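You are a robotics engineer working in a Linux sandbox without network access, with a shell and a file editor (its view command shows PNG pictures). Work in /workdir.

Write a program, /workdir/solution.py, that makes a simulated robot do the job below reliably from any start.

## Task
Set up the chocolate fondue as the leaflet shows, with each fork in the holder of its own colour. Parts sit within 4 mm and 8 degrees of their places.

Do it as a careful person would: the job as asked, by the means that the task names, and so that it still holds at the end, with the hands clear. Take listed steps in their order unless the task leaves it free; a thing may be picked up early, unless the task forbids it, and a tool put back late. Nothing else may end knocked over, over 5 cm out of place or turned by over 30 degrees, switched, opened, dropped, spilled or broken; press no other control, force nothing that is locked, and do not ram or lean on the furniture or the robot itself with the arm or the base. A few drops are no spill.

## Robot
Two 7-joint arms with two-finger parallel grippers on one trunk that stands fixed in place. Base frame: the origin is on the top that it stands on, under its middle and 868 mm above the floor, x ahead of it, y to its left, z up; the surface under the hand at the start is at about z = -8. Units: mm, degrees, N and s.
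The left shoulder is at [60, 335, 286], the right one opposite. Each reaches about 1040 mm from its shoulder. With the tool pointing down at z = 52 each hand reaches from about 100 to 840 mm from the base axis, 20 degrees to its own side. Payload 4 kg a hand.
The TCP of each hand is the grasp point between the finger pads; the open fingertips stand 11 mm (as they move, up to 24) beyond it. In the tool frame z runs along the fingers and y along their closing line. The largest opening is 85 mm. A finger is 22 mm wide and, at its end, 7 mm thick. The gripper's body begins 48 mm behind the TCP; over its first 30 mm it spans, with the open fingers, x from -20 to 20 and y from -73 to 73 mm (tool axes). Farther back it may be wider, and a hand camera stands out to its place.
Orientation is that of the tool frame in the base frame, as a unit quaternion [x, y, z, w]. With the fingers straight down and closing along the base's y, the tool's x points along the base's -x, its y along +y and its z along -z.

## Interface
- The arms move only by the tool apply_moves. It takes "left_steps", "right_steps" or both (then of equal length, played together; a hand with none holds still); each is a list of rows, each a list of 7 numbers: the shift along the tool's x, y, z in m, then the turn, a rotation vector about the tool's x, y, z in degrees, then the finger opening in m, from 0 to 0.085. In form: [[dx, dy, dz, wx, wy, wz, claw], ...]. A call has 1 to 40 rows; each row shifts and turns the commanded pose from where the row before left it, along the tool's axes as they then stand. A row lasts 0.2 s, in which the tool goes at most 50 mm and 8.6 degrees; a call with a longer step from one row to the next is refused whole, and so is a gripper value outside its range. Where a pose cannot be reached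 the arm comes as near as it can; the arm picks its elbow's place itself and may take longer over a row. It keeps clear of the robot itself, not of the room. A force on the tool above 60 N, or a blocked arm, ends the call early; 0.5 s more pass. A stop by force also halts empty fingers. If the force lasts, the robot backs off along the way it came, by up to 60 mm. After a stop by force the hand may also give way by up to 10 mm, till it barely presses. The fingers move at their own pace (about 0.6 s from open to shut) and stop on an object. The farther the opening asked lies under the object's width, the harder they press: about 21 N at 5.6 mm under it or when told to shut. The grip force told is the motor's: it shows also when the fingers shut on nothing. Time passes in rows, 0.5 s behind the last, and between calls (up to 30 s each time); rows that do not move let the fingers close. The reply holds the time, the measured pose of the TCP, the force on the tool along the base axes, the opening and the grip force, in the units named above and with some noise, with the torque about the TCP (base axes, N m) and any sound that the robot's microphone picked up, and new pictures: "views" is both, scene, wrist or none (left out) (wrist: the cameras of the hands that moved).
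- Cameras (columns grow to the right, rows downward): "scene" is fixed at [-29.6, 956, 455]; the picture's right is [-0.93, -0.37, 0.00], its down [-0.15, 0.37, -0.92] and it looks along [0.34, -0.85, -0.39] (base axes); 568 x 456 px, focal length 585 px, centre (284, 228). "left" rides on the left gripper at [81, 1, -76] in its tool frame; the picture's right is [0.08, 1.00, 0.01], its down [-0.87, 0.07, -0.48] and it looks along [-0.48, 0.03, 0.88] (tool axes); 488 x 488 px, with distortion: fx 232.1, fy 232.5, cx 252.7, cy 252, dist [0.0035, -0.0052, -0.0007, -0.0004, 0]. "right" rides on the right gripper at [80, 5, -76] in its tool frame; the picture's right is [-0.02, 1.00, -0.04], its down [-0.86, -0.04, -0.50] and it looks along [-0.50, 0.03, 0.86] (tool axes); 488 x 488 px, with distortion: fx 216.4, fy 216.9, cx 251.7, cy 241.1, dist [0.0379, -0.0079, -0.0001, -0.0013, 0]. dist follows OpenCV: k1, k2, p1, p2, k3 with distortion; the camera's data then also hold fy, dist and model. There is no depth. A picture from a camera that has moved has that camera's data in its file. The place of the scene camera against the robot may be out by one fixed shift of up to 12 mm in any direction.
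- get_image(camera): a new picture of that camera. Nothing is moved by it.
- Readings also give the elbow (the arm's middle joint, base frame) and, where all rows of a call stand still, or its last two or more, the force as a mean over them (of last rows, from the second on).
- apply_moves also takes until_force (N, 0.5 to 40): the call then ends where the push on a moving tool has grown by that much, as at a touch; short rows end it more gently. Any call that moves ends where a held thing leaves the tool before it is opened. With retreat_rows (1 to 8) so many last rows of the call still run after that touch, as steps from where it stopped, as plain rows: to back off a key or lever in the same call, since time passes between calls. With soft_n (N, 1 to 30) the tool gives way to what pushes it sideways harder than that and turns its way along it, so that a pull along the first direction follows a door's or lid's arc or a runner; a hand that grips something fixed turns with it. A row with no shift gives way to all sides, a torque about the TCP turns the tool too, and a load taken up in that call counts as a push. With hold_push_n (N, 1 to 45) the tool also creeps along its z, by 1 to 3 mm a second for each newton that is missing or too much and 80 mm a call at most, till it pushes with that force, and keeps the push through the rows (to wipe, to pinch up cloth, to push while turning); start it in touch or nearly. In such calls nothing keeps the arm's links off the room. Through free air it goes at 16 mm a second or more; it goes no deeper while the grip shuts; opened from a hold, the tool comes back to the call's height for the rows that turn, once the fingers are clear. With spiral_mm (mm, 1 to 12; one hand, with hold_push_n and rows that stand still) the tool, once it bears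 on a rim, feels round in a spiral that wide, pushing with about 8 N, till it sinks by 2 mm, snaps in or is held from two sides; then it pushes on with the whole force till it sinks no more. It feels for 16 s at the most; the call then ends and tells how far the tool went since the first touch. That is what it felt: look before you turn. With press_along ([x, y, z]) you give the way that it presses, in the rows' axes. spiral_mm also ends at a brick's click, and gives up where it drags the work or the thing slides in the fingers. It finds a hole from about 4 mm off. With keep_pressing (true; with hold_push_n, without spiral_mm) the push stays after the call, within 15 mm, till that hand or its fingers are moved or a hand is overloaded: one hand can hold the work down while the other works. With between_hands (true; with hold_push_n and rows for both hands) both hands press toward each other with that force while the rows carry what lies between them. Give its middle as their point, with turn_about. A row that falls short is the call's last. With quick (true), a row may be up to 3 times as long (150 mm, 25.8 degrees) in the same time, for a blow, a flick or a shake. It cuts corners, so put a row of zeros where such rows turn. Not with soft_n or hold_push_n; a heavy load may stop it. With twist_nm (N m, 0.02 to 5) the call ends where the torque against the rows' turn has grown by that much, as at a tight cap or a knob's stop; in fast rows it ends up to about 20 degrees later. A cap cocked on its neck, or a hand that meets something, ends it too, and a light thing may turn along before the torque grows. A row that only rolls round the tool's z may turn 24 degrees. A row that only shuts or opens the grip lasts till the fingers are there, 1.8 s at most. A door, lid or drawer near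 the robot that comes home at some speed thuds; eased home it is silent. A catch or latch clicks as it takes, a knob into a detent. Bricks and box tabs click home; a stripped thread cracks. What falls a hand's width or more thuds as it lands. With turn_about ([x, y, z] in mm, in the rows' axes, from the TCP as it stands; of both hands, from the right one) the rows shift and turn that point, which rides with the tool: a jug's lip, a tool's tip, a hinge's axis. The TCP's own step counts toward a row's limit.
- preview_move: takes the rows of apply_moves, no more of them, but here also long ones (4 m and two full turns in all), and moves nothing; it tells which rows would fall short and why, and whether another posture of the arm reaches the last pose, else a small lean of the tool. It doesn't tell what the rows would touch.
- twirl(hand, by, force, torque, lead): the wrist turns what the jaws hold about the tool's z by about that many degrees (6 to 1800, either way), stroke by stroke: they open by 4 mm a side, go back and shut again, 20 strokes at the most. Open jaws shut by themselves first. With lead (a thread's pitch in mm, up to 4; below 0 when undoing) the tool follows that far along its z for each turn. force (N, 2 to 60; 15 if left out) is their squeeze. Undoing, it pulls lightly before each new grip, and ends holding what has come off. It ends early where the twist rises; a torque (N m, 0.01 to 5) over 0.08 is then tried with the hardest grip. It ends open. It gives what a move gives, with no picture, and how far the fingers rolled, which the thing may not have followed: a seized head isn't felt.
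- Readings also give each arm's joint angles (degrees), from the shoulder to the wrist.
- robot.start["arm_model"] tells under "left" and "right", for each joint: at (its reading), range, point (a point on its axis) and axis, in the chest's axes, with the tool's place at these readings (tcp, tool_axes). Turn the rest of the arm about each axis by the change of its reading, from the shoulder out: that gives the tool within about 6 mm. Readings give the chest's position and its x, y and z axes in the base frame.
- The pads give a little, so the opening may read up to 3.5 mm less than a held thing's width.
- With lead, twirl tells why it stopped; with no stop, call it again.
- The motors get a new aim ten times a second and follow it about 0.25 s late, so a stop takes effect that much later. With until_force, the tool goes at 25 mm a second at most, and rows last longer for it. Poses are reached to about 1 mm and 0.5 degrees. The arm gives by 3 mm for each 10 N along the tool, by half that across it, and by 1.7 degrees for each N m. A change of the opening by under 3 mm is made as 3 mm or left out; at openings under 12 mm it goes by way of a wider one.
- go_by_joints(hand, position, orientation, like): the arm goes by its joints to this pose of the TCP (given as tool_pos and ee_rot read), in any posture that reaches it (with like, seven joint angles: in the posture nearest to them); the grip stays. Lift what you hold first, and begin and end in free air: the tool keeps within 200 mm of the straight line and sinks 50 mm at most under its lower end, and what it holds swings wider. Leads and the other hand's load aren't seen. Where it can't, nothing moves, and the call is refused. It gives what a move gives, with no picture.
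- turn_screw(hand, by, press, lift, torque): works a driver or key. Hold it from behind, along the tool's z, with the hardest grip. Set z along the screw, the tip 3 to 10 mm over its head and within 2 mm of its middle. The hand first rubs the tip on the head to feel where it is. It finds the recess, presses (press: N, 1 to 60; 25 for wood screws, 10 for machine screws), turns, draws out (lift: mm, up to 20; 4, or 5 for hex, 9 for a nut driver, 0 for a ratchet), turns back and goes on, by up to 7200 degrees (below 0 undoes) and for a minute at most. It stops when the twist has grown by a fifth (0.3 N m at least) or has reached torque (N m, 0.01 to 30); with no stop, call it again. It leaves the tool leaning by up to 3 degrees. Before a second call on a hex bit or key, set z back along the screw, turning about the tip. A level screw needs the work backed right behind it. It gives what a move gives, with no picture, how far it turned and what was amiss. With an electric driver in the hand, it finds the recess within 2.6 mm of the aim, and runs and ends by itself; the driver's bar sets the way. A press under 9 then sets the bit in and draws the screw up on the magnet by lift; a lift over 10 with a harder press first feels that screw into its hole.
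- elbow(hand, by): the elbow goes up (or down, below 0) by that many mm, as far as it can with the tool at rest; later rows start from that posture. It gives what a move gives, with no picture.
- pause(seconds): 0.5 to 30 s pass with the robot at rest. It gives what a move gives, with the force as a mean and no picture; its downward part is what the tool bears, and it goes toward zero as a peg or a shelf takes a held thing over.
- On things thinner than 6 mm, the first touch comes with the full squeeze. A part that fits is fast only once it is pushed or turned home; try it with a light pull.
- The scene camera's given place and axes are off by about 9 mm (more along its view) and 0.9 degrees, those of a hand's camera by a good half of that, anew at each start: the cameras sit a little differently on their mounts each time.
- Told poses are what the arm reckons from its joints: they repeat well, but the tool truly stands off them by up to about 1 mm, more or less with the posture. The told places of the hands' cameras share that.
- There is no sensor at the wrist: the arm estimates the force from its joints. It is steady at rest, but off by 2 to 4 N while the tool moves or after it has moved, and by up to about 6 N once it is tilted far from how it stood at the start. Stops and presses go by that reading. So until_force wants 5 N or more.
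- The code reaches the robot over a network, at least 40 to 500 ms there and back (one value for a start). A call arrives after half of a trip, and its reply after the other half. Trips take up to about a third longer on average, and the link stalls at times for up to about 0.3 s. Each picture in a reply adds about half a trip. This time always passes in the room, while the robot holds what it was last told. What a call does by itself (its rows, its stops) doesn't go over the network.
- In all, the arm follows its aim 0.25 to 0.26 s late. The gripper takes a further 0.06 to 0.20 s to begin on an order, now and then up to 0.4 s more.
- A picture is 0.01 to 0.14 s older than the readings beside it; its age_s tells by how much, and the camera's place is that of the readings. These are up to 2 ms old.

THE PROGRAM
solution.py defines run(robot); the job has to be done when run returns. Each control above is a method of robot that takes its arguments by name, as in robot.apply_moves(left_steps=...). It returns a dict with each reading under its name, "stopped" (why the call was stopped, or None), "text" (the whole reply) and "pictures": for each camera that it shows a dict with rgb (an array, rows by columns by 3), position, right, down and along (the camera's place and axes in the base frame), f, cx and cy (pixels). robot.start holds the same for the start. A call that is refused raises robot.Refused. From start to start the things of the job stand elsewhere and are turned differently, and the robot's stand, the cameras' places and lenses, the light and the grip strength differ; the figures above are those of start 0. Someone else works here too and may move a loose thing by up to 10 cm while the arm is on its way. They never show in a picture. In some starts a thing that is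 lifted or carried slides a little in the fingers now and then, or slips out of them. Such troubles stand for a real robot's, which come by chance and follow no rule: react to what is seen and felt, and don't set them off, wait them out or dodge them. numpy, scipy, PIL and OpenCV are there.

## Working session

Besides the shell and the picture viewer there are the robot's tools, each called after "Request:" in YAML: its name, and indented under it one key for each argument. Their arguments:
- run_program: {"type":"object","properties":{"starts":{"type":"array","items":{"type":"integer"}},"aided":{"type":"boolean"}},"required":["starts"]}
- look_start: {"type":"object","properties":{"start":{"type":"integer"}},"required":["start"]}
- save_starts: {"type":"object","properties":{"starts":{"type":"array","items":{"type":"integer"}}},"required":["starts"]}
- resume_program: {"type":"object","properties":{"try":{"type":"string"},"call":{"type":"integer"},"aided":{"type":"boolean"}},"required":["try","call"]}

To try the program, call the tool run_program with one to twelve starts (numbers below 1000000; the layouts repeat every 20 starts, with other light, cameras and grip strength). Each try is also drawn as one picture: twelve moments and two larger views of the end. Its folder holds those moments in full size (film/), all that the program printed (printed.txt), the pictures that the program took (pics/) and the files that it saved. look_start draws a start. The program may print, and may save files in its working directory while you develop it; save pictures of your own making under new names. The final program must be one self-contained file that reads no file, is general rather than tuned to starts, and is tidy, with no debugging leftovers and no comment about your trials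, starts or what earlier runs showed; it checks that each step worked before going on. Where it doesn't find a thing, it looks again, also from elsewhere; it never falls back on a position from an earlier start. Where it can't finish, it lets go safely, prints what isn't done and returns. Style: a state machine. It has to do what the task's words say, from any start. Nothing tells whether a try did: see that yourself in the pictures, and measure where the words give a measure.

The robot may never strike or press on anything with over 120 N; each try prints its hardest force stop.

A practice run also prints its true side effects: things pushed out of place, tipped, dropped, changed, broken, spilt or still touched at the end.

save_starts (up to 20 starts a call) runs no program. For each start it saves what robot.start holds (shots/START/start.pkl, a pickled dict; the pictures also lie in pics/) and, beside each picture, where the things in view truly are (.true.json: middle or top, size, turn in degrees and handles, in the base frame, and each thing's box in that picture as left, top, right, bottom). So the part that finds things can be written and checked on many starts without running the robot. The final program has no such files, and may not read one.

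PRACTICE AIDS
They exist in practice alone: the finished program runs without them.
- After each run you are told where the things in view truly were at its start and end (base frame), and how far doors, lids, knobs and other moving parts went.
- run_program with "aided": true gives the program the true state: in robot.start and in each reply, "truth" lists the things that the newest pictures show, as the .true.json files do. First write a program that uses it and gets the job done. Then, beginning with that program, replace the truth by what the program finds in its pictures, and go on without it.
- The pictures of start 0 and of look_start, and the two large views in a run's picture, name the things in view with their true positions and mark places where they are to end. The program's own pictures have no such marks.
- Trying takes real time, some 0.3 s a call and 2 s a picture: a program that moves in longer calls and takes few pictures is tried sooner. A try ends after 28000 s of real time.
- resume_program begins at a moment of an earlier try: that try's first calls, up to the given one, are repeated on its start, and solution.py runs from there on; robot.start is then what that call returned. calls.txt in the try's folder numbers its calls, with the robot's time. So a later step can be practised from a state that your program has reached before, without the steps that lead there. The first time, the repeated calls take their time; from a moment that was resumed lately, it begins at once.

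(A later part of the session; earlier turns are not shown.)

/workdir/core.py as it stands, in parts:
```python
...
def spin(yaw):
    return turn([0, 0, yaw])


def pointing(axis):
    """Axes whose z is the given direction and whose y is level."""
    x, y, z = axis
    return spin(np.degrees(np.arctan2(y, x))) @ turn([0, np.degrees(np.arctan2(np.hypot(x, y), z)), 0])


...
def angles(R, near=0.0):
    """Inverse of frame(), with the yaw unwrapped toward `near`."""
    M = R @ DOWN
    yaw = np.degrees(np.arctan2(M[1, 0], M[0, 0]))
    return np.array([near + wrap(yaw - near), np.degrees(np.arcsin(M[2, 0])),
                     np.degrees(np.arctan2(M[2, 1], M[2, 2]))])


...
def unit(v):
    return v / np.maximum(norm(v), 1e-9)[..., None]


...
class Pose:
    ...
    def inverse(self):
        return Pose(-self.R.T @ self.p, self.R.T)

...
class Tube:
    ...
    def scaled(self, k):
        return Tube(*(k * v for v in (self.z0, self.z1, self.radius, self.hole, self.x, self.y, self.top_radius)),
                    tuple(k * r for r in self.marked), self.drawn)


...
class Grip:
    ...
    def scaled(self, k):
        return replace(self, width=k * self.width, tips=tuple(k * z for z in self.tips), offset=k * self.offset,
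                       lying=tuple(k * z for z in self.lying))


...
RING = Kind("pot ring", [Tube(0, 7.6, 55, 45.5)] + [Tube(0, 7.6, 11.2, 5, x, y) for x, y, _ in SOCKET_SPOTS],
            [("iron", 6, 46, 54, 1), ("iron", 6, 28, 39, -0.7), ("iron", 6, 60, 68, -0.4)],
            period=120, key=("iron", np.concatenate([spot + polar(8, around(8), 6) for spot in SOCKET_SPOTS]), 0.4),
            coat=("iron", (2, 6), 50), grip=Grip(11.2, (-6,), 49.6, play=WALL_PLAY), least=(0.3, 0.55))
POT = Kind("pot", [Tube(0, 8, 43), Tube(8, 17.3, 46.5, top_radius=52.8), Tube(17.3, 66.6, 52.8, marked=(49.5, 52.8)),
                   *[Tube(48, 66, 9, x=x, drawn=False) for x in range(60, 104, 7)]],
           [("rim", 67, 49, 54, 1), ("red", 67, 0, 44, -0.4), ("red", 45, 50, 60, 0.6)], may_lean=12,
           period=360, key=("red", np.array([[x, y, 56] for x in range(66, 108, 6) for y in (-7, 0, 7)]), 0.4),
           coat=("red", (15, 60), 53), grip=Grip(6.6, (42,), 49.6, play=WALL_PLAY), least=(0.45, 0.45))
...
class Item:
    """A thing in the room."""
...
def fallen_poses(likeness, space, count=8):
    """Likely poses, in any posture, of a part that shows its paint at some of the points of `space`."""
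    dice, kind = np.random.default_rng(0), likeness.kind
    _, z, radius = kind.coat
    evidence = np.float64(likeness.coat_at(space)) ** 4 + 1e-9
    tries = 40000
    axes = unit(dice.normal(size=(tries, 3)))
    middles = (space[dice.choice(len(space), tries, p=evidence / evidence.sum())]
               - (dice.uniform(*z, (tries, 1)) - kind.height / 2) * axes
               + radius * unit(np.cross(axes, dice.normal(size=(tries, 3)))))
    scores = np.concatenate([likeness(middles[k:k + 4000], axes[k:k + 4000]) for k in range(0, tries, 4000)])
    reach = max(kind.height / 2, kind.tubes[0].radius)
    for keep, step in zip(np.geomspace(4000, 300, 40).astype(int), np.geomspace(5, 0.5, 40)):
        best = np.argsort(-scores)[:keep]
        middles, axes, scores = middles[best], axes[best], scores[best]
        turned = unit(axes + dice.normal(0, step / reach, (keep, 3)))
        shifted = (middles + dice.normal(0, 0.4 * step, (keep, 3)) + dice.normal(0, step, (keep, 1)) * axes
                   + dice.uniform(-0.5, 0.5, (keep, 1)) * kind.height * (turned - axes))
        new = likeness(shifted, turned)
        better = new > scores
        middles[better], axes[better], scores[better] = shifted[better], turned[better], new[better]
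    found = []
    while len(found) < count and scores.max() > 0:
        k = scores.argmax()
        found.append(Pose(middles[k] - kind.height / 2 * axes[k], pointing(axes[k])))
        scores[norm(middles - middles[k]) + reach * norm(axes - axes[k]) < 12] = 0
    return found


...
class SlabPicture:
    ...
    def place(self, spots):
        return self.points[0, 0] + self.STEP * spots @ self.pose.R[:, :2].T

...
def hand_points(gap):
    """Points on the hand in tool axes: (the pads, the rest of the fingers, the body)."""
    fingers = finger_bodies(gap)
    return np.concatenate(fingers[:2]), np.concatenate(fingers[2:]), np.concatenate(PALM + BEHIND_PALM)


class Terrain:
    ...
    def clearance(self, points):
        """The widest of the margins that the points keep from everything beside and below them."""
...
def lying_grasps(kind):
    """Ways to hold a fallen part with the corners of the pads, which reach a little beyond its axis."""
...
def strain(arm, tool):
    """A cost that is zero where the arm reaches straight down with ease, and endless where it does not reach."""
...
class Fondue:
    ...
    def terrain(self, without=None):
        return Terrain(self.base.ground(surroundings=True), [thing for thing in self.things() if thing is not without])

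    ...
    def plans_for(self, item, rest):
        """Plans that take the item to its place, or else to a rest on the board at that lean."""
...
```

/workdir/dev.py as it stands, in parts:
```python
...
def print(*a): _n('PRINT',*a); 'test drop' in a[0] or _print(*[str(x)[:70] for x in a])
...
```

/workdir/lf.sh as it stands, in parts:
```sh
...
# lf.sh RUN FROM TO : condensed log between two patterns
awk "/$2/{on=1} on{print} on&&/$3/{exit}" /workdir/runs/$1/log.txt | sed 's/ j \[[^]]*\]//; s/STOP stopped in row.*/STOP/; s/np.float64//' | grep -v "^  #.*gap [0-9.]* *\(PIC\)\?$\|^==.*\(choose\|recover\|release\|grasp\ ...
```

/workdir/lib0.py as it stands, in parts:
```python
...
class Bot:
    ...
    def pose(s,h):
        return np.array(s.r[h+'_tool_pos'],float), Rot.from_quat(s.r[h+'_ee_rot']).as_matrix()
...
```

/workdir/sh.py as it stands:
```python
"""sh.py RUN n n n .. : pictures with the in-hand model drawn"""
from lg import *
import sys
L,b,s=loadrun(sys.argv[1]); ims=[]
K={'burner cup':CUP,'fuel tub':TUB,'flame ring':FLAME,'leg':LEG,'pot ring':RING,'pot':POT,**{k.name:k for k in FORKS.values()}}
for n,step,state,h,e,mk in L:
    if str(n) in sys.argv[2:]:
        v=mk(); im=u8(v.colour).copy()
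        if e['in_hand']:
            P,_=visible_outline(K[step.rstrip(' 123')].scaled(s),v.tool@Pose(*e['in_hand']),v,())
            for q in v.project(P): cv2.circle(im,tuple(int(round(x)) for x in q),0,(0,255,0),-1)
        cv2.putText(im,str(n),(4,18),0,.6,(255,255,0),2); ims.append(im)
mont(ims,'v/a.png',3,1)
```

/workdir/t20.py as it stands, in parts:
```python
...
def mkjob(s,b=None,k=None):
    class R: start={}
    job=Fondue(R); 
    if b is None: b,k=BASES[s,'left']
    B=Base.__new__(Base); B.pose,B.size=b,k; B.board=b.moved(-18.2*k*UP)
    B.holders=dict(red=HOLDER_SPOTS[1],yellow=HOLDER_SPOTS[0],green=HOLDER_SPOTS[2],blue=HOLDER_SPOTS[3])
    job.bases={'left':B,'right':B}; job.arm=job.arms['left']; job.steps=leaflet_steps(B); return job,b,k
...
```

```bash
cd /workdir && sed -n 328,483p runs/021_start72/log.txt | sed 's/ j \[[^]]*\]//; s/STOP stopped in row.*/STOP/; s/np.float64//' | cut -c1-160
```

```text
FAKE SLIDE 23 -1.9
== leg 2 grasp t=518.7
  #195 r ap 2 p [376.8 186.5 99.4] a [-30.1 -4.9 -0.4] F [0.8 0.9 -0.1] gap 38.0  
  #196 r ap 3 until p [376.8 187.2 106.5] a [-29.9 -3.0 0.0] F [-0.1 1.2 -1.8] gap 38.0  
  #197 r ap 2 p [376.9 187.2 106.6] a [-29.9 -3.0 0.0] F [0.0 1.3 -1.8] gap 14.0  
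  #198 r ap 1 p [376.9 187.2 106.6] a [-29.9 -3.0 0.0] F [0.0 1.3 -1.8] gap 14.0  PIC
     TRUE iron leg [376.0, 187.0, 53.0] z [7.0, 99.0] tilt 0 yaw 148.0
   hold sup 0.85 n 47  d [-0.0 -0.2 -0.2] rot [0.1 0.0 0.0] -> [377.2 186.9 7.2] lean 0.0 yaw 0.1
== leg 2 lift t=525.5
  #199 r ap 8 p [377.2 186.9 156.2] a [-29.9 -3.0 0.0] F [1.1 0.9 -3.4] gap 14.0  
  #200 r ap 1 p [377.3 186.8 155.9] a [-29.9 -3.0 0.0] F [1.2 0.9 -3.5] gap 14.0  PIC
     TRUE iron leg [377.0, 187.0, 102.0] z [56.0, 149.0] tilt 0 yaw 148.0
   hold sup 0.59 n 34  d [0.0 -0.2 0.3] rot [0.1 -0.0 0.0] -> [379.1 185.6 78.8] lean 1.8 yaw 0.1
== leg 2 carry t=529.5
  #201 r ap 15 p [369.8 28.3 146.7] a [-8.4 -4.8 -0.0] F [1.0 0.6 -0.4] gap 14.0  
  #202 r ap 1 p [369.9 28.3 146.5] a [-8.4 -4.8 -0.0] F [1.0 0.6 -0.3] gap 14.0  PIC
     TRUE iron leg [368.0, 29.0, 93.0] z [46.0, 139.0] tilt 2 yaw 169.0
   hold sup 0.69 n 35  d [0.0 0.0 0.0] rot [-0.0 0.0 -0.0] -> [369.6 28.4 69.7] lean 0.0 yaw 21.6
   base seen ('[0.06 0.21 0.09]', -0.01)
== leg 2 seat t=535.1
  #203 r ap 4 until p [370.5 29.0 137.6] a [-8.4 -4.9 -0.0] F [0.5 0.5 0.5] gap 14.0 STOP
  #204 r ap 3 until p [370.6 28.7 137.5] a [-8.4 -4.9 -0.0] F [0.2 0.2 -0.1] gap 14.0 STOP
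  #205 r ap 25 until p [371.3 28.9 137.5] a [-8.4 -4.9 -0.0] F [0.3 0.0 -0.1] gap 14.0 STOP
  #206 r ap 1 p [370.8 28.0 137.7] a [-8.4 -4.8 0.1] F [0.9 0.9 -0.5] gap 14.0  PIC
     TRUE iron leg [367.0, 28.0, 84.0] z [37.0, 131.0] tilt 5 yaw 169.0
   hold sup 0.54 n 35  d [0.0 -0.2 0.2] rot [0.1 0.0 0.0] -> [370.4 28.0 60.7] lean 0.0 yaw 21.6
  #207 r ap 5 until p [370.7 28.0 157.2] a [-8.4 -4.8 -0.0] F [0.4 0.5 -2.2] gap 14.0  
  #208 r ap 2 until p [369.6 28.7 156.3] a [-8.4 -4.8 -0.0] F [0.8 -0.1 -1.7] gap 14.0  
  #209 r ap 34 until p [370.5 29.2 137.8] a [-8.4 -4.8 -0.0] F [1.8 0.2 0.0] gap 14.0 STOP
  #210 r ap 25 until p [370.7 29.3 137.8] a [-8.4 -4.8 -0.0] F [2.0 -0.1 0.1] gap 14.0 STOP
  #211 r ap 1 p [370.6 29.2 137.8] a [-8.4 -4.8 -0.0] F [2.0 0.0 -0.4] gap 14.0  PIC
     TRUE iron leg [366.0, 29.0, 84.0] z [37.0, 131.0] tilt 6 yaw 169.0
   hold sup 0.47 n 36  d [0.0 -0.2 0.2] rot [0.1 0.0 0.0] -> [370.2 29.0 60.8] lean 0.1 yaw 21.6
  #212 r ap 5 until p [370.6 29.0 157.1] a [-8.4 -4.8 -0.0] F [1.6 -0.6 -2.4] gap 14.0  
  #213 r ap 2 until p [371.7 28.1 156.4] a [-8.4 -4.8 -0.0] F [1.7 -0.5 -2.0] gap 14.0  
  #214 r ap 34 until p [372.8 28.5 137.4] a [-8.4 -4.8 -0.0] F [2.0 0.7 -0.1] gap 14.0 STOP
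  #215 r ap 25 until p [373.3 28.6 137.4] a [-8.4 -4.8 -0.0] F [2.0 0.9 -0.1] gap 14.0 STOP
  #216 r ap 1 p [372.2 28.4 137.5] a [-8.4 -4.8 -0.0] F [2.3 1.3 -0.4] gap 14.0  PIC
     TRUE iron leg [368.0, 29.0, 84.0] z [37.0, 131.0] tilt 6 yaw 169.0
   hold sup 0.55 n 33  d [0.0 -0.2 0.8] rot [0.1 0.0 0.0] -> [371.8 28.3 59.9] lean 0.1 yaw 21.6
  #217 r ap 5 until p [372.0 28.1 157.0] a [-8.4 -4.8 -0.0] F [1.0 0.7 -3.7] gap 14.0  
  #218 r ap 2 until p [368.5 29.3 157.4] a [-8.4 -4.8 -0.0] F [2.2 0.4 -3.3] gap 14.0  
  #219 r ap 34 until p [370.0 29.2 137.5] a [-8.4 -4.8 -0.0] F [0.5 0.1 -1.4] gap 14.0 STOP
  #220 r ap 24 until p [369.0 29.1 137.5] a [-8.4 -4.8 -0.0] F [0.9 -0.3 -1.6] gap 14.0 STOP
  #221 r ap 1 p [369.1 29.0 137.6] a [-8.2 -4.7 0.3] F [0.7 -0.2 -1.2] gap 14.0  PIC
     TRUE iron leg [364.0, 30.0, 84.0] z [37.0, 132.0] tilt 7 yaw 168.0
   hold sup 0.60 n 35  d [0.0 -0.3 0.1] rot [0.1 0.0 0.0] -> [368.9 29.2 60.8] lean 0.3 yaw 21.7
  #222 r ap 5 until p [368.7 29.3 157.0] a [-8.4 -4.6 0.4] F [0.8 0.7 -2.2] gap 14.0  
  #223 r ap 2 until p [374.8 27.7 156.2] a [-8.4 -4.9 -0.1] F [-0.5 0.8 -1.1] gap 14.0  
  #224 r ap 34 until p [375.3 28.0 137.0] a [-8.4 -4.8 -0.0] F [1.6 0.4 0.7] gap 14.0 STOP
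  #225 r ap 25 until p [375.0 27.9 137.0] a [-8.4 -4.9 -0.0] F [1.4 0.6 0.9] gap 14.0 STOP
  #226 r ap 1 p [375.0 27.9 137.0] a [-8.4 -4.9 -0.0] F [1.4 0.7 0.3] gap 14.0  PIC
     TRUE iron leg [370.0, 28.0, 84.0] z [37.0, 131.0] tilt 7 yaw 168.0
   hold sup 0.20 n 35  d [0.0 -0.3 0.1] rot [0.1 0.0 0.0] -> [374.5 27.7 60.2] lean 0.2 yaw 21.6
  #227 r ap 5 until p [374.6 27.4 156.7] a [-8.4 -4.9 -0.0] F [0.7 0.5 -2.7] gap 14.0  
  #228 r ap 2 until p [370.5 29.4 156.2] a [-8.4 -4.9 -0.0] F [1.1 0.0 -1.6] gap 14.0  
  #229 r ap 34 until p [370.8 29.0 137.1] a [-8.4 -4.8 -0.1] F [1.7 -0.7 -0.3] gap 14.0 STOP
  #230 r ap 25 until p [371.0 29.2 136.9] a [-8.4 -4.9 -0.1] F [1.6 -0.2 -1.1] gap 14.0 STOP
  #231 r ap 1 p [371.2 29.1 137.0] a [-8.3 -4.7 0.3] F [1.5 -0.3 -1.2] gap 14.0  PIC
     TRUE iron leg [365.0, 29.0, 84.0] z [37.0, 132.0] tilt 9 yaw 168.0
   hold sup 0.29 n 35  d [0.0 -0.3 0.1] rot [0.1 0.0 0.0] -> [371.0 29.3 60.2] lean 0.3 yaw 21.7
  #232 r ap 5 until p [370.4 28.9 156.6] a [-8.2 -4.7 0.3] F [1.6 0.1 -2.7] gap 14.0  
  #233 r ap 2 until p [366.6 28.9 157.0] a [-8.4 -4.9 -0.1] F [2.2 0.4 -2.3] gap 14.0  
  #234 r ap 35 until p [367.3 29.1 122.0] a [-8.4 -5.0 -0.1] F [0.6 0.0 0.5] gap 14.0 STOP
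  #235 r ap 17 until p [367.6 29.1 121.9] a [-8.3 -4.9 -0.1] F [0.3 -0.2 0.4] gap 14.0 STOP
  #236 r ap 1 p [367.6 29.3 121.9] a [-8.3 -4.8 -0.1] F [0.4 -0.1 0.0] gap 14.0  PIC
     TRUE iron leg [361.0, 29.0, 69.0] z [22.0, 117.0] tilt 11 yaw 167.0
   hold sup 0.37 n 35  d [0.0 -0.3 0.1] rot [0.1 0.0 0.0] -> [367.2 28.9 45.1] lean 0.2 yaw 21.7
  part rel target [-2.4 1.4 22.1] lean 0.2 yaw 0.1
== leg 2 release t=604.3
  #237 r ap 2 p [367.5 29.3 121.9] a [-8.4 -4.6 0.4] F [0.8 0.7 -0.8] gap 25.6  
  #238 r ap 10 until p [368.5 29.4 206.2] a [-8.4 -4.6 0.4] F [0.5 0.6 -1.5] gap 25.6  
== leg 2 verify t=610.7
  #239 r ap 2 p [368.1 29.5 205.5] a [-8.3 -4.9 -0.1] F [0.6 0.3 -1.3] gap 69.9  
  #240 r ap 1 p [368.1 29.5 205.6] a [-8.3 -4.8 -0.0] F [0.6 0.2 -1.4] gap 69.9  PIC
   base seen ('[-0.07 0.31 0.25]', 0.01)
   confirm leg v1 sup 0.20 n 51 False
   INSPECT leg mid [369.9 28.3 69.3] lean 0
  #241 r ap 35 p [355.0 35.7 163.8] a [-205.4 12.1 -0.1] F [1.2 -0.1 -0.5] gap 85.2  
  #242 r ap 1 p [355.0 35.8 163.9] a [-205.4 12.1 -0.1] F [1.3 -0.1 -0.5] gap 85.2  PIC
  #243 r ap 12 p [354.7 20.7 163.0] a [-154.6 12.0 -0.0] F [0.9 0.8 -0.4] gap 85.2  
  #244 r ap 1 p [354.7 20.7 163.1] a [-154.6 12.0 -0.0] F [1.0 0.8 -0.4] gap 85.2  PIC
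  #245 r ap 12 p [366.0 12.1 162.2] a [-102.9 11.9 -0.1] F [1.7 -0.6 -0.1] gap 85.2  
  #246 r ap 1 p [366.0 12.2 162.4] a [-102.9 11.9 -0.1] F [1.7 -0.6 0.0] gap 85.2  PIC
  #247 r ap 12 p [380.0 15.1 163.2] a [-51.4 12.2 0.0] F [1.1 0.2 -0.2] gap 85.2  
  #248 r ap 1 p [380.1 15.1 163.3] a [-51.4 12.2 0.0] F [1.1 0.2 -0.3] gap 85.2  PIC
     TRUE iron leg [406.0, 11.0, 26.0] z [1.0, 50.0] tilt 111 yaw -82.0
   fallen leg 0.64 lead 0.044 @[408.4 11.0 24.6] lean 111.9 [0.90 0.21 -0.37]
   INSPECTED ('[408.4 11.0 24.6]', 111.9, 'VAGUE', '[0.90 0.21 -0.37]')
== leg 2 choose t=638.4
  plan leg 2 right [-248 -0 0] held [112 0 0] open 38 cost 8.8 place [369.9 28.3 22.9] lean 0.0 yaw -8.3
== leg 2 approach t=638.4
  #250 r ap 33 p [337.2 208.3 175.3] a [-247.4 -0.2 0.3] F [0.3 0.4 0.0] gap 69.9  
  #251 r ap 1 p [337.2 208.3 175.6] a [-247.4 -0.2 0.3] F [0.2 0.4 -0.1] gap 69.9  PIC
     TRUE iron leg [337.0, 208.0, 53.0] z [7.0, 99.0] tilt 0 yaw 108.0
   confirm leg v1 sup 0.87 n 71 d [0.7 0.1 -0.1] -> [337.1 208.2 7.1] lean 0.4 yaw -0.0 mid [337.4 208.0 53.5]
   confirm pot ring v1 sup 0.88 n 162 d [1.1 -0.5 -0.2] -> [339.5 306.7 17.2] lean 0.5 yaw -42.8 mid [339.5 306.8 20.7]
  #252 r ap 11 until p [337.0 208.4 78.7] a [-247.4 -0.2 0.3] F [1.4 0.7 0.5] gap 69.9  
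  #253 r ap 1 p [337.1 208.6 79.0] a [-247.4 -0.2 0.3] F [1.4 0.6 0.6] gap 69.9  PIC
     TRUE iron leg [337.0, 208.0, 53.0] z [7.0, 99.0] tilt 0 yaw 108.0
   confirm leg v1 sup 0.84 n 86 d [0.8 0.8 -0.2] -> [337.3 208.9 7.1] lean 0.1 yaw 0.0 mid [337.2 208.9 53.5]
   confirm leg v2 sup 0.84 n 157 d [0.8 0.7 -0.1] -> [337.2 208.7 7.1] lean 0.5 yaw -0.0 mid [337.4 208.3 53.5]
== leg 2 grasp t=662.5
  #254 r ap 2 p [337.1 208.5 79.0] a [-247.4 0.1 -0.2] F [1.1 1.2 -0.1] gap 38.0  
  #255 r ap 2 until p [336.4 208.5 81.4] a [-247.7 0.3 0.1] F [1.1 0.8 -1.0] gap 38.0  
  #256 r ap 2 p [336.8 208.6 81.2] a [-247.7 0.4 0.0] F [1.3 1.1 -1.0] gap 13.7  
  #257 r ap 1 p [336.8 208.6 81.2] a [-247.7 0.4 0.0] F [1.4 1.1 -0.9] gap 13.7  PIC
     TRUE iron leg [336.0, 208.0, 53.0] z [7.0, 99.0] tilt 0 yaw 108.0
   hold sup 0.64 n 44  d [-0.0 -0.1 -0.2] rot [0.1 -0.0 -0.0] -> [336.9 208.6 7.4] lean 0.5 yaw -0.2
== leg 2 lift t=668.9
  #258 r ap 8 p [336.6 209.0 132.0] a [-247.7 0.4 0.0] F [0.6 0.4 -3.2] gap 13.7  
  #259 r ap 1 p [336.4 208.9 131.6] a [-247.7 0.3 0.1] F [0.6 0.5 -3.1] gap 13.7  PIC
     TRUE iron leg [336.0, 208.0, 103.0] z [57.0, 149.0] tilt 0 yaw 108.0
   hold sup 0.72 n 46  d [-0.0 -0.1 -0.1] rot [0.0 -0.0 0.0] -> [336.4 208.8 57.6] lean 0.5 yaw -0.2
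== leg 2 carry t=673.0
  #260 r ap 18 p [369.8 28.5 142.7] a [-256.0 -0.3 0.0] F [0.8 0.0 -0.1] gap 13.7  
  #261 r ap 1 p [369.8 28.6 142.8] a [-256.0 -0.3 0.0] F [0.8 -0.1 -0.1] gap 13.7  PIC
     TRUE iron leg [370.0, 28.0, 114.0] z [68.0, 161.0] tilt 1 yaw 100.0
   hold sup 0.59 n 44  d [0.0 -0.1 -0.1] rot [0.0 0.0 0.0] -> [370.1 27.6 68.8] lean 0.2 yaw -8.5
   base seen ('[-0.03 0.28 -0.12]', 0.02)
== leg 2 seat t=679.1
  #262 r ap 4 until p [370.4 29.8 116.1] a [-256.0 -0.3 0.0] F [0.6 0.5 -0.3] gap 13.7  
  #263 r ap 16 until p [369.1 29.7 98.2] a [-255.6 0.0 0.2] F [0.8 0.1 0.3] gap 13.7 STOP
  #264 r ap 7 until p [369.3 29.7 98.2] a [-255.6 0.0 0.2] F [0.7 0.3 0.1] gap 13.7 STOP
  #265 r ap 1 p [369.3 29.8 98.2] a [-255.6 0.0 0.2] F [0.7 0.2 0.3] gap 13.7  PIC
     TRUE iron leg [369.0, 29.0, 70.0] z [23.0, 116.0] tilt 0 yaw 100.0
   hold sup 0.64 n 44  d [0.0 0.0 0.1] rot [-0.0 0.0 0.0] -> [369.2 29.2 24.1] lean 0.2 yaw -8.1
  part rel target [-0.7 0.5 1.3] lean 0.2 yaw 0.2
== leg 2 release t=688.4
  #266 r ap 2 p [369.3 29.8 98.1] a [-255.6 0.0 0.2] F [0.7 0.3 0.1] gap 25.6  
  #267 r ap 12 until p [368.5 29.7 206.5] a [-255.6 0.0 0.2] F [2.1 1.4 -1.5] gap 25.6  
== leg 2 verify t=695.8
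  #268 r ap 2 p [368.6 29.4 206.0] a [-255.6 0.0 0.2] F [2.0 1.4 -0.8] gap 69.9  
  #269 r ap 1 p [368.6 29.4 206.1] a [-255.6 0.0 0.2] F [2.0 1.4 -0.9] gap 69.9  PIC
     TRUE iron leg [369.0, 29.0, 70.0] z [23.0, 116.0] tilt 0 yaw 100.0
   base seen ('[0.07 0.62 0.06]', 0.03)
   confirm leg v1 sup 0.68 n 57 d [-0.7 0.8 -0.0] -> [369.3 29.1 22.9] lean 1.0 yaw -8.4 mid [369.1 29.9 69.2]
== leg 2 choose t=698.8
   INSPECT leg mid [408.4 11.0 24.6] lean 112
  #270 r ap 14 p [393.6 18.0 117.7] a [-205.7 11.9 -0.1] F [0.8 0.3 -1.1] gap 84.8  
  #271 r ap 1 p [393.7 18.0 117.9] a [-205.7 11.8 -0.1] F [0.9 0.3 -1.2] gap 84.8  PIC
     TRUE iron leg [369.0, 29.0, 70.0] z [23.0, 116.0] tilt 0 yaw 100.0
     TRUE iron leg [406.0, 11.0, 26.0] z [1.0, 50.0] tilt 111 yaw -82.0
  #272 r ap 13 p [393.6 4.2 157.6] a [-154.3 12.1 -0.2] F [1.1 0.8 0.1] gap 84.8  
  #273 r ap 1 p [393.5 4.2 157.8] a [-154.3 12.1 -0.2] F [1.1 0.8 0.2] gap 84.8  PIC
     TRUE iron leg [369.0, 29.0, 70.0] z [23.0, 116.0] tilt 0 yaw 100.0
     TRUE iron leg [406.0, 11.0, 26.0] z [1.0, 50.0] tilt 111 yaw -82.0
  #274 r ap 12 p [403.7 -6.2 158.5] a [-102.9 11.9 -0.1] F [1.1 -0.3 -0.2] gap 84.8  
  #275 r ap 1 p [403.7 -6.1 158.6] a [-102.9 11.9 -0.1] F [1.1 -0.4 -0.2] gap 84.8  PIC
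     TRUE iron leg [406.0, 11.0, 26.0] z [1.0, 50.0] tilt 111 yaw -82.0
  #276 r ap 13 p [419.5 -2.1 118.2] a [-51.6 12.2 -0.1] F [1.5 1.0 0.6] gap 84.8  
  #277 r ap 1 p [419.6 -2.2 118.5] a [-51.6 12.2 -0.1] F [1.4 1.0 0.5] gap 84.8  PIC
     TRUE iron leg [406.0, 11.0, 26.0] z [1.0, 50.0] tilt 111 yaw -82.0
   fallen leg 0.62 lead 0.024 @[408.3 11.0 24.3] lean 111.4 [0.91 0.21 -0.37]
   INSPECTED ('[408.3 11.0 24.3]', 111.4, 'VAGUE', '[0.91 0.21 -0.37]')
PRINT leg 3: neither hand can get at it
```

```bash
cd /workdir && cat t20.py | head -40; cat lg.py; cat t26.py; head -56 runs/021_start72/log.txt | grep -v "^  #" | cut -c1-140
```

```text
from off import *
import time,sys
def mkjob(s,b=None,k=None):
    class R: start={}
    job=Fondue(R); 
    if b is None: b,k=BASES[s,'left']
    B=Base.__new__(Base); B.pose,B.size=b,k; B.board=b.moved(-18.2*k*UP)
    B.holders=dict(red=HOLDER_SPOTS[1],yellow=HOLDER_SPOTS[0],green=HOLDER_SPOTS[2],blue=HOLDER_SPOTS[3])
    job.bases={'left':B,'right':B}; job.arm=job.arms['left']; job.steps=leaflet_steps(B); return job,b,k
if __name__=='__main__':
  job,b,k=mkjob(0)
  for i in map(int,sys.argv[1:]):
    st=job.steps[i]
    for j,x in enumerate(job.steps): x.placed=Item(x.kind,b@Pose(x.spot)) if j<i else None
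    ter=job.terrain(); K=st.kind; T=[b@Pose(st.spot,spin(y)) for y in range(0,360,15)]
    for spot in ((-290,20),(280,70)) if i<8 else ((280,70),(250,-85)):
        o=[]; t0=time.time()
        for hd in range(0,360,30):
            R=spin(hd)@turn([0,90,0]); c=b(np.r_[spot,-18.2*k+K.grip.width/2+(12 if spot[0]<0 else 0)]); it=Item(K,Pose(c-R[:,2]*K.height/2,R))
            P=min((p for a in job.arms.values() for p in plan_grasps(a,it,ter,lambda h:T,[])),key=lambda p:p.cost,default=None)
            o.append(f"{P.arm.name[0]}{P.cost:.0f}({angles((it.pose@P.held).R)[1]:.0f})" if P else '--')
        print(st.name,spot,' '.join(o),round((time.time()-t0)/12,1),flush=True)
from off import *
def loadrun(d):
    D=pickle.load(open(f'runs/{d}/log.pkl','rb')); out=[]
    for step,state,h,e in D['log']:
        for p in e['pictures'].values(): p['rgb']=cv2.imdecode(p['rgb'],1)[...,::-1]
        if h in e['pictures']: out.append((e['n'],step,state,h,e,(lambda e=e,h=h:_v(e,h,D['cal'][h]))))
    p,R,s=D['bases']['left']
    return out,Pose(p,R),s
def _v(e,h,c):
    v=mkview(e,h); v.adjust(*c); return v
"""plan feasibility on the 20 layouts"""
from t20 import *
F=pickle.load(open('fits.pkl','rb')); FX=pickle.load(open('fx.pkl','rb'))
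names=[(CUP,'cup'),(TUB,'fuel'),(FLAME,'flame'),(LEG,'leg'),(RING,'pot ring'),(POT,'chocolate pot')]+[(FORKS[c],c+' dip') for c in COLOURS]
Arm.stance=property(lambda a:a.stance_at(Pose(np.array([340,130+230*a.side,370.]),frame(-165 if a.side>0 else -140))))
Arm.rows=lambda *a:{}
for s in map(int,sys.argv[1:]):
    job,b,k=mkjob(s); job.glass=[FX[s][0]]; job.loose=[Item(K.scaled(k),f.pose) for K,n in names for f in F[s,n]]; o=[]
    job.link.ask=lambda *a,**k:{'text':''}; job.take_over=lambda arm:setattr(job,'arm',arm)
    for st in job.steps:
        job.choose(); P=job.plan; e=min(map(P.arm.ease,sweep(job.rehearsal())))
        o.append(f"{P.arm.name[0]}{P.cost:.0f}/{angles((P.item.pose@P.held).R)[1]:.0f}"+(f'(e{e:.0f})' if e<5 else '')); job.loose.remove(P.item); st.placed=Item(st.kind,P.place)
    print(s,' '.join(o).replace('/-0','').replace('/0',''),flush=True)
==  find_base t=0.0
==  measure_base t=25.6
  base [311.8 22.1 23.2] lean 0.0 yaw -83.3 0.9409 [-4.66 -6.17 -2.60 -0.83 0.19 -0.05]
==  survey t=67.0
   standing burner cup 0.85 [228.9 210.0 6.3] lean 0.0 yaw -0.0
   standing fuel tub 0.85 [244.7 276.1 6.6] lean 0.9 yaw -0.0
   standing flame ring 0.88 [236.5 348.5 7.0] lean 0.3 yaw -15.2
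   standing leg 0.83 [375.8 187.2 7.1] lean 0.3 yaw -0.0
   standing leg 0.80 [336.5 208.0 7.2] lean 0.3 yaw -0.0
   standing leg 0.72 [276.1 176.2 6.6] lean 0.4 yaw 0.0
   standing pot ring 0.92 [338.4 307.2 17.4] lean 0.1 yaw -42.8
  loose burner cup [228.9 210.0 6.3] lean 0.0 yaw -0.0
  loose fuel tub [244.7 276.1 6.6] lean 0.9 yaw -0.0
  loose flame ring [236.5 348.5 7.0] lean 0.3 yaw -15.2
  loose leg [375.8 187.2 7.1] lean 0.3 yaw -0.0
  loose leg [336.5 208.0 7.2] lean 0.3 yaw -0.0
  loose leg [276.1 176.2 6.6] lean 0.4 yaw 0.0
  loose pot ring [338.4 307.2 17.4] lean 0.1 yaw -42.8
==  measure_base t=121.0
  base [312.9 21.7 22.9] lean 0.0 yaw -83.3 0.9401 [-0.35 2.95 3.56 -0.04 -0.28 -0.03]
==  survey t=164.8
   standing pot 0.91 [392.7 -237.2 5.2] lean 0.5 yaw -95.7
   standing red fork 0.89 [290.9 -223.6 5.7] lean 0.1 yaw 0.1
   standing yellow fork 0.83 [303.4 -334.0 5.7] lean 0.1 yaw -0.1
   standing green fork 0.90 [283.8 -168.1 5.8] lean 0.1 yaw -0.0
   standing blue fork 0.84 [297.1 -278.5 5.6] lean 0.0 yaw 0.2
  loose burner cup [228.9 210.0 6.3] lean 0.0 yaw -0.0
  loose fuel tub [244.7 276.1 6.6] lean 0.9 yaw -0.0
  loose flame ring [236.5 348.5 7.0] lean 0.3 yaw -15.2
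  loose leg [375.8 187.2 7.1] lean 0.3 yaw -0.0
  loose leg [336.5 208.0 7.2] lean 0.3 yaw -0.0
  loose leg [276.1 176.2 6.6] lean 0.4 yaw 0.0
  loose pot ring [338.4 307.2 17.4] lean 0.1 yaw -42.8
  loose pot [392.7 -237.2 5.2] lean 0.5 yaw -95.7
  loose red fork [290.9 -223.6 5.7] lean 0.1 yaw 0.1
  loose yellow fork [303.4 -334.0 5.7] lean 0.1 yaw -0.1
  loose green fork [283.8 -168.1 5.8] lean 0.1 yaw -0.0
  loose blue fork [297.1 -278.5 5.6] lean 0.0 yaw 0.2
== burner cup choose t=194.1
  plan burner cup right [-60 0 -0] held [-60 0 0] open 72 cost 12.4 place [312.9 21.7 22.9] lean 0.0 yaw -83.3
== burner cup approach t=194.1
     TRUE burner cup [229.0, 210.0, 19.0] z [7.0, 31.0] tilt 0 yaw 32.0
   confirm burner cup v1 sup 0.81 n 113 d [1.2 -0.6 0.0] -> [230.1 209.4 6.4] lean 0.3 yaw 0.0 mid [230.1 209.4 18.1]
   confirm fuel tub v1 sup 0.94 n 87 d [1.9 -0.4 -0.0] -> [246.6 275.6 6.6] lean 0.8 yaw -0.0 mid [246.7 275.4 22.4]
   confirm flame ring v1 sup 0.86 n 85 d [1.2 -0.7 -0.0] -> [237.7 347.8 6.9] lean 0.5 yaw -15.2 mid [237.6 347.8 15.3]
   confirm leg v1 sup 1.00 n 6 None
   confirm leg v1 sup 0.90 n 61 d [1.4 -0.5 0.0] -> [337.8 207.6 7.3] lean 0.2 yaw -0.0 mid [338.0 207.5 53.7]
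   confirm leg v1 sup 0.76 n 78 d [1.1 -0.5 0.0] -> [277.3 175.7 6.6] lean 0.1 yaw -0.0 mid [277.3 175.7 53.0]
   confirm pot ring v1 sup 0.89 n 194 d [1.5 -0.8 -0.3] -> [339.9 306.4 17.1] lean 0.2 yaw -42.8 mid [339.9 306.5 20.7]
     TRUE burner cup [229.0, 210.0, 19.0] z [7.0, 31.0] tilt 0 yaw 32.0
   confirm burner cup v1 sup 0.80 n 113 d [1.6 -0.6 -0.2] -> [230.5 209.4 6.2] lean 0.6 yaw 0.0 mid [230.5 209.5 17.9]
   confirm burner cup v2 sup 0.83 n 226 d [1.6 -0.7 -0.1] -> [230.5 209.4 6.2] lean 0.7 yaw 0.0 mid [230.4 209.5 18.0]
```

```bash
cd /workdir && sed -n 675,835p runs/021_start76/log.txt | sed 's/ j \[[^]]*\]//; s/STOP stopped in row.*/STOP/; s/np.float64//; s/ F \[[^]]*\]//' | grep -v "gap [0-9.]* *$" | cut -c1-150 | head -90
```

```text
FAKE SLIDE 23 -2.5
== yellow fork grasp t=860.7
  #381 r ap 1 p [254.8 -327.8 165.7] a [-52.6 -7.0 -0.0] gap 12.8  PIC
     TRUE yellow dipping fork [254.0, -327.0, 82.0] z [7.0, 157.0] tilt 0 yaw -90.0
   hold sup 0.81 n 43  d [0.0 -0.1 0.1] rot [0.0 0.0 0.0] -> [254.5 -327.7 6.5] lean 0.3 yaw -0.1
== yellow fork lift t=867.9
  #383 r ap 1 p [255.0 -327.4 216.1] a [-52.6 -7.0 -0.0] gap 12.8  PIC
     TRUE yellow dipping fork [254.0, -327.0, 132.0] z [57.0, 208.0] tilt 0 yaw -90.0
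   hold sup 0.06 n 35  d [0.0 0.0 0.0] rot [0.0 0.0 0.0] -> [257.8 -331.1 80.4] lean 2.8 yaw -0.1
== yellow fork carry t=871.6
  #385 r ap 1 p [271.4 149.0 229.7] a [-37.9 -10.2 -0.1] gap 12.8  PIC
     TRUE yellow dipping fork [267.0, 152.0, 146.0] z [71.0, 222.0] tilt 3 yaw -75.0
   hold sup 0.12 n 33  d [0.0 0.0 0.0] rot [0.0 0.0 0.0] -> [269.1 150.5 93.9] lean 0.3 yaw 14.7
   base seen ('[0.19 0.55 -0.50]', -0.05)
== yellow fork seat t=879.0
  #386 r ap 4 until p [271.6 150.1 221.5] a [-37.3 -9.6 0.1] gap 12.8 STOP
  #387 r ap 3 until p [272.2 149.6 221.3] a [-37.6 -10.0 0.2] gap 12.8 STOP
  #388 r ap 37 until p [272.5 150.0 221.2] a [-37.6 -9.9 0.2] gap 12.8 STOP
  #389 r ap 1 p [271.1 149.2 221.4] a [-37.5 -9.9 0.2] gap 12.8  PIC
     TRUE yellow dipping fork [267.0, 152.0, 138.0] z [63.0, 214.0] tilt 3 yaw -72.0
   hold sup 0.45 n 69 SLID d [-10.5 -0.4 61.4] rot [0.1 0.0 0.0] -> [269.4 150.7 23.4] lean 0.1 yaw 15.0
  part rel target [-1.5 0.5 -0.2] lean 0.1 yaw 0.3
== yellow fork centre t=885.1
== yellow fork release t=886.9
== yellow fork verify t=891.2
  #394 r ap 1 p [277.6 154.2 265.1] a [-37.8 -10.0 -1.4] gap 70.8  PIC
     TRUE yellow dipping fork [362.0, 131.0, 30.0] z [21.0, 39.0] tilt 90 yaw -106.0
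   base seen ('[0.37 0.49 -0.28]', -0.05)
   confirm yellow fork v1 sup 0.11 n 84 False
   INSPECT yellow fork mid [270.6 150.0 99.7] lean 0
  #396 r ap 1 p [254.8 157.8 209.4] a [-206.0 11.9 0.2] gap 85.2  PIC
     TRUE yellow dipping fork [362.0, 131.0, 30.0] z [21.0, 39.0] tilt 90 yaw -106.0
  #398 r ap 1 p [268.0 148.8 209.6] a [-154.3 0.1 -0.1] gap 85.2  PIC
     TRUE yellow dipping fork [362.0, 131.0, 30.0] z [21.0, 39.0] tilt 90 yaw -106.0
  #400 r ap 1 p [272.7 147.6 206.9] a [-51.3 0.1 0.0] gap 85.2  PIC
     TRUE yellow dipping fork [362.0, 131.0, 30.0] z [21.0, 39.0] tilt 90 yaw -106.0
  #402 r ap 1 p [262.4 110.3 215.4] a [-30.2 0.0 0.0] gap 85.2  PIC
     TRUE yellow dipping fork [362.0, 131.0, 30.0] z [21.0, 39.0] tilt 90 yaw -106.0
   fallen yellow fork 0.35 lead 0.019 @[415.1 112.5 47.6] lean 44.1 [-0.67 0.18 0.72]
   INSPECTED False
   confirm red fork v1 sup 0.24 n 100 False
== yellow fork audit t=917.0
  #404 r ap 1 p [294.2 48.8 242.5] a [-205.6 12.2 -0.0] gap 85.2  PIC
     TRUE yellow dipping fork [362.0, 131.0, 30.0] z [21.0, 39.0] tilt 90 yaw -106.0
  #406 r ap 1 p [309.2 38.2 240.4] a [-102.8 0.3 0.4] gap 85.2  PIC
     TRUE yellow dipping fork [362.0, 131.0, 30.0] z [21.0, 39.0] tilt 90 yaw -106.0
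  #408 r ap 1 p [272.8 22.4 240.8] a [-81.5 -0.1 -0.2] gap 85.2  PIC
     TRUE yellow dipping fork [362.0, 131.0, 30.0] z [21.0, 39.0] tilt 90 yaw -106.0
  #410 r ap 1 p [313.1 -5.7 242.1] a [-30.0 12.0 0.1] gap 85.2  PIC
     TRUE yellow dipping fork [362.0, 131.0, 30.0] z [21.0, 39.0] tilt 90 yaw -106.0
   base seen ('[0.01 0.45 0.07]', 0.06)
   base seen ('[0.36 0.21 0.03]', 0.04)
   base seen ('[0.13 0.28 -0.15]', 0.01)
   base seen ('[-0.22 0.46 -0.19]', -0.01)
   confirm pot v4 sup 0.80 n 784 d [-1.0 0.2 -1.0] -> [310.0 44.0 102.1] lean 0.4 yaw -89.9 mid [310.1 43.8 134.9]
   confirm red fork v4 sup 0.45 n 359 d [-1.8 -1.6 0.1] -> [347.4 147.3 24.2] lean 3.7 yaw 29.9 mid [345.2 151.5 99.7]
== yellow fork choose t=944.7
  plan red fork right [-68 -1 0] held [-98 -5 0] open 36 cost 8.6 place [348.3 149.7 24.1] lean 0.0 yaw 14.8
== red fork approach t=944.7
  #413 r ap 1 p [343.9 153.4 210.5] a [-67.6 -1.2 0.3] gap 70.4  PIC
     TRUE red dipping fork [349.0, 155.0, 99.0] z [24.0, 175.0] tilt 6 yaw -47.0
   confirm red fork v1 sup 0.70 n 92 d [0.4 0.2 0.1] -> [347.9 147.4 24.3] lean 6.1 yaw 29.9 mid [348.7 155.4 99.5]
  #415 r ap 1 p [343.5 154.4 170.3] a [-67.6 -1.5 0.6] gap 70.4  PIC
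     TRUE red dipping fork [349.0, 155.0, 99.0] z [24.0, 175.0] tilt 6 yaw -47.0
   confirm red fork v1 sup 0.67 n 101 d [-1.3 -0.5 0.2] -> [346.2 146.8 24.4] lean 6.5 yaw 30.0 mid [347.9 155.1 99.5]
   confirm red fork v2 sup 0.76 n 191 d [1.2 0.4 0.1] -> [348.7 147.7 24.4] lean 6.0 yaw 29.9 mid [349.0 155.5 99.5]
== red fork grasp t=956.8
  #419 r ap 1 p [350.1 160.3 158.9] a [-68.0 0.6 -2.7] gap 12.4  PIC
     TRUE red dipping fork [349.0, 155.0, 99.0] z [24.0, 175.0] tilt 6 yaw -45.0
   hold sup 0.65 n 34  d [-0.0 0.1 0.2] rot [-0.0 -0.0 -0.0] -> [348.6 147.6 24.2] lean 6.1 yaw 29.6
== red fork lift t=963.6
== red fork centre t=963.6
== red fork release t=966.1
== red fork verify t=972.8
  #424 r ap 1 p [343.7 146.6 265.3] a [-67.6 -4.9 1.0] gap 70.4  PIC
     TRUE red dipping fork [345.0, 149.0, 100.0] z [24.0, 175.0] tilt 3 yaw -45.0
   base seen ('[0.07 0.50 -0.43]', -0.03)
   confirm red fork v1 sup 0.61 n 89 d [0.4 0.7 0.1] -> [348.7 150.4 24.2] lean 2.9 yaw 14.8 mid [345.3 148.7 99.7]
== red fork choose t=975.7
== yellow fork search t=975.7
   confirm green fork v6 sup 0.90 n 316 d [0.9 0.1 -0.1] -> [255.2 -152.4 6.4] lean 0.0 yaw -0.0 mid [255.2 -152.4 82.0]
   fallen yellow fork 0.28 lead 0.345 @[564.1 187.3 24.5] lean 77.8 [-0.94 -0.25 0.21]
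   fallen yellow fork 0.32 lead 0.351 @[553.6 146.6 23.1] lean 71.3 [-0.84 0.43 0.32]
   confirm green fork v6 sup 0.92 n 334 d [-0.1 0.3 -0.0] -> [254.2 -152.2 6.5] lean 0.3 yaw -0.0 mid [254.7 -152.3 82.1]
   confirm blue fork v6 sup 0.87 n 398 d [0.2 0.1 0.0] -> [254.5 -268.9 6.6] lean 0.1 yaw 0.1 mid [254.5 -268.8 82.2]
   fallen yellow fork 0.56 lead 0.120 @[485.3 -59.4 -2.6] lean 88.7 [0.11 0.99 0.02]
   INSPECT yellow fork mid [485.3 -59.4 -2.6] lean 89
  #470 r ap 1 p [481.8 -57.7 208.4] a [-205.4 -0.2 -0.2] gap 85.2  PIC
     TRUE yellow dipping fork [362.0, 131.0, 30.0] z [21.0, 39.0] tilt 90 yaw -106.0
  #472 r ap 1 p [483.2 -60.8 210.1] a [-154.5 0.1 -0.0] gap 85.2  PIC
```

```bash
cd /workdir && cp -r src src_v5 && cat > t39.py <<'E'
from t20 import *
b=Pose(np.array([312.9,21.7,22.9]),spin(-83.3)); job,b,k=mkjob(0,b,0.9401)
for j,x in enumerate(job.steps): x.placed=Item(x.kind,b@Pose(x.spot)) if j<5 else None
job.step=st=job.steps[5]; K=st.kind; ax=unit(np.array([.91,.21,-.37])); it=Item(K,Pose(np.array([408.3,11,24.3])-ax*K.height/2,pointing(ax)),1,True); job.loose=[it]
ter=job.terrain(without=it)
for rest in (None,0,90): print(rest,len(job.plans_for(it,rest)))
from collections import Counter
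for arm in job.arms.values():
    C=Counter()
    for cost,held in lying_grasps(K):
        pick=it.pose@held
        if strain(arm,pick)<np.inf:
            for op in (K.grip.width+13,K.grip.width+7):
                C[tuple(min(ter.clearance(pick(p)),3) for p in hand_points(op))]+=1
    print(arm.name,C)
E
python3 t39.py; python3 sh.py 021_start72 271 273 277
```

```text
None 0
0 0
90 12
left Counter({(0.0, 3, 0.0): 186, (0.0, 0.0, 0.0): 146, (0.0, 3, 3): 121, (3, 3, 0.0): 120, (3, 0.0, 0.0): 98, (3, 3, 3): 74, (0.0, 0.0, 3): 50, (1.5, 3, 0.0): 38, (1.5, 3, 3): 33, (1.5, 0.0, 0.0): 26, (0.0, 1.5, 0.0): 16, (3, 3, 1.5): 14, (0.0, 3, 1.5): 11, (3, 1.5, 0.0): 8, (0.0, 1.5, 3): 8, (1.5, 3, 1.5): 5, (3, 1.5, 1.5): 4, (1.5, 1.5, 3): 2, (0.0, 0.0, 1.5): 2})
right Counter({(0.0, 0.0, 0.0): 152, (0.0, 3, 0.0): 144, (3, 3, 0.0): 107, (0.0, 3, 3): 63, (3, 3, 3): 63, (0.0, 0.0, 3): 42, (3, 0.0, 0.0): 32, (1.5, 3, 0.0): 31, (0.0, 1.5, 0.0): 26, (1.5, 3, 3): 26, (0.0, 3, 1.5): 26, (1.5, 0.0, 0.0): 26, (3, 3, 1.5): 14, (1.5, 3, 1.5): 8, (0.0, 1.5, 3): 6, (0.0, 0.0, 1.5): 6, (3, 1.5, 1.5): 4, (1.5, 1.5, 3): 2})
```

View /workdir/v/a.png

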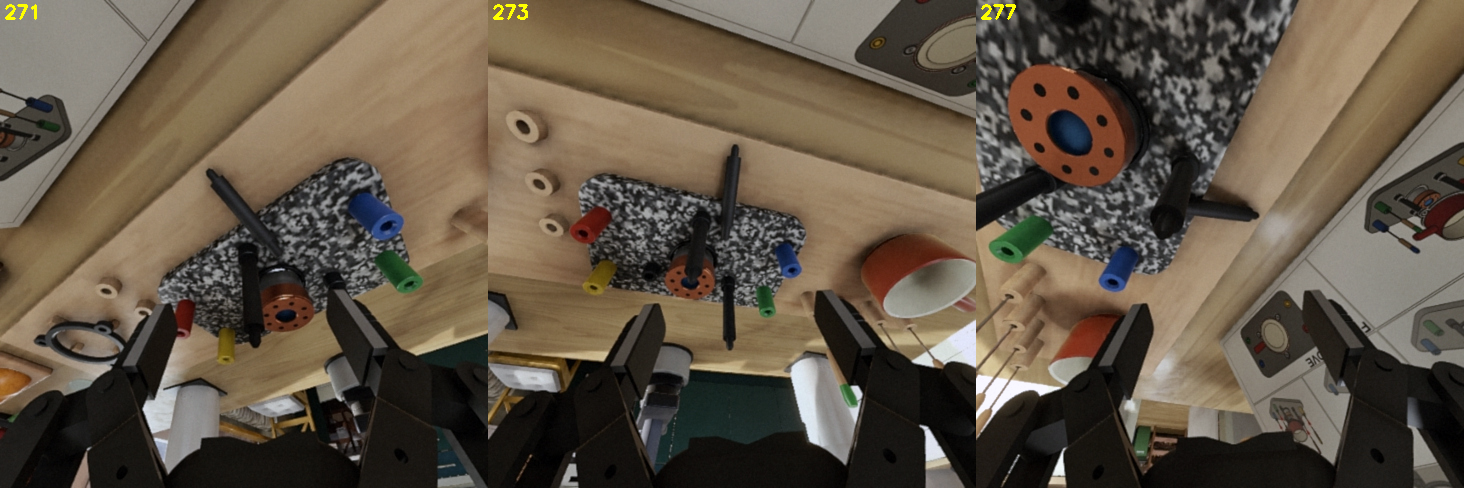

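```bash
cd /workdir && cat > t39.py <<'E'
from t20 import *
b=Pose(np.array([312.9,21.7,22.9]),spin(-83.3)); job,b,k=mkjob(0,b,0.9401)
for j,x in enumerate(job.steps): x.placed=Item(x.kind,b@Pose(x.spot)) if j<5 else None
job.step=st=job.steps[5]; K=st.kind; ax=unit(np.array([.91,.21,-.37])); it=Item(K,Pose(np.array([408.3,11,24.3])-ax*K.height/2,pointing(ax)),1,True); job.loose=[it]
for extra in ([],[Item(RING.scaled(k),Pose(np.array([338.4,307.2,17.4]),spin(-42.8))),Item(POT.scaled(k),Pose(np.array([392.7,-237.2,5.2]),spin(-95.7)))]):
    job.loose=[it]+extra
    P=job.plans_for(it,90); print(len(P))
    for p in P[:30]: print(p.arm.name,round(p.cost),angles((it.pose@p.held).R).round(),angles((p.place@p.held).R).round(),b.inverse()(p.place.p).round())
E
python3 t39.py
```

```text
12
left 30 [13. -2.  0.] [-83.  20.   0.] [236.  80. -10.]
left 30 [ 13. -22.   0.] [97.  0.  0.] [272.  80. -10.]
left 32 [-167.    2.    0.] [ 97. -20.   0.] [236.  80. -10.]
left 37 [ 3. -4. 28.] [-83.  20.   0.] [236.  80. -10.]
left 39 [178.  -5. -28.] [ 97. -30.  -0.] [292.  80. -10.]
left 72 [ 13. -22.  30.] [97.  0. -0.] [272.  80. -10.]
right 31 [13. -2.  0.] [-83.  20.   0.] [236.  80. -10.]
right 32 [-167.    2.    0.] [-83. -20.   0.] [328. 108. -10.]
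right 34 [ 13. -22.   0.] [-83.   0.   0.] [292. 108. -10.]
right 44 [ 3. -4. 28.] [-83.  20.   0.] [236.  80. -10.]
right 49 [ 23.  -4. -28.] [-83.  20.  -0.] [236.  80. -10.]
right 47 [-157.    4.   28.] [-83. -20.   0.] [328. 108. -10.]
0
```

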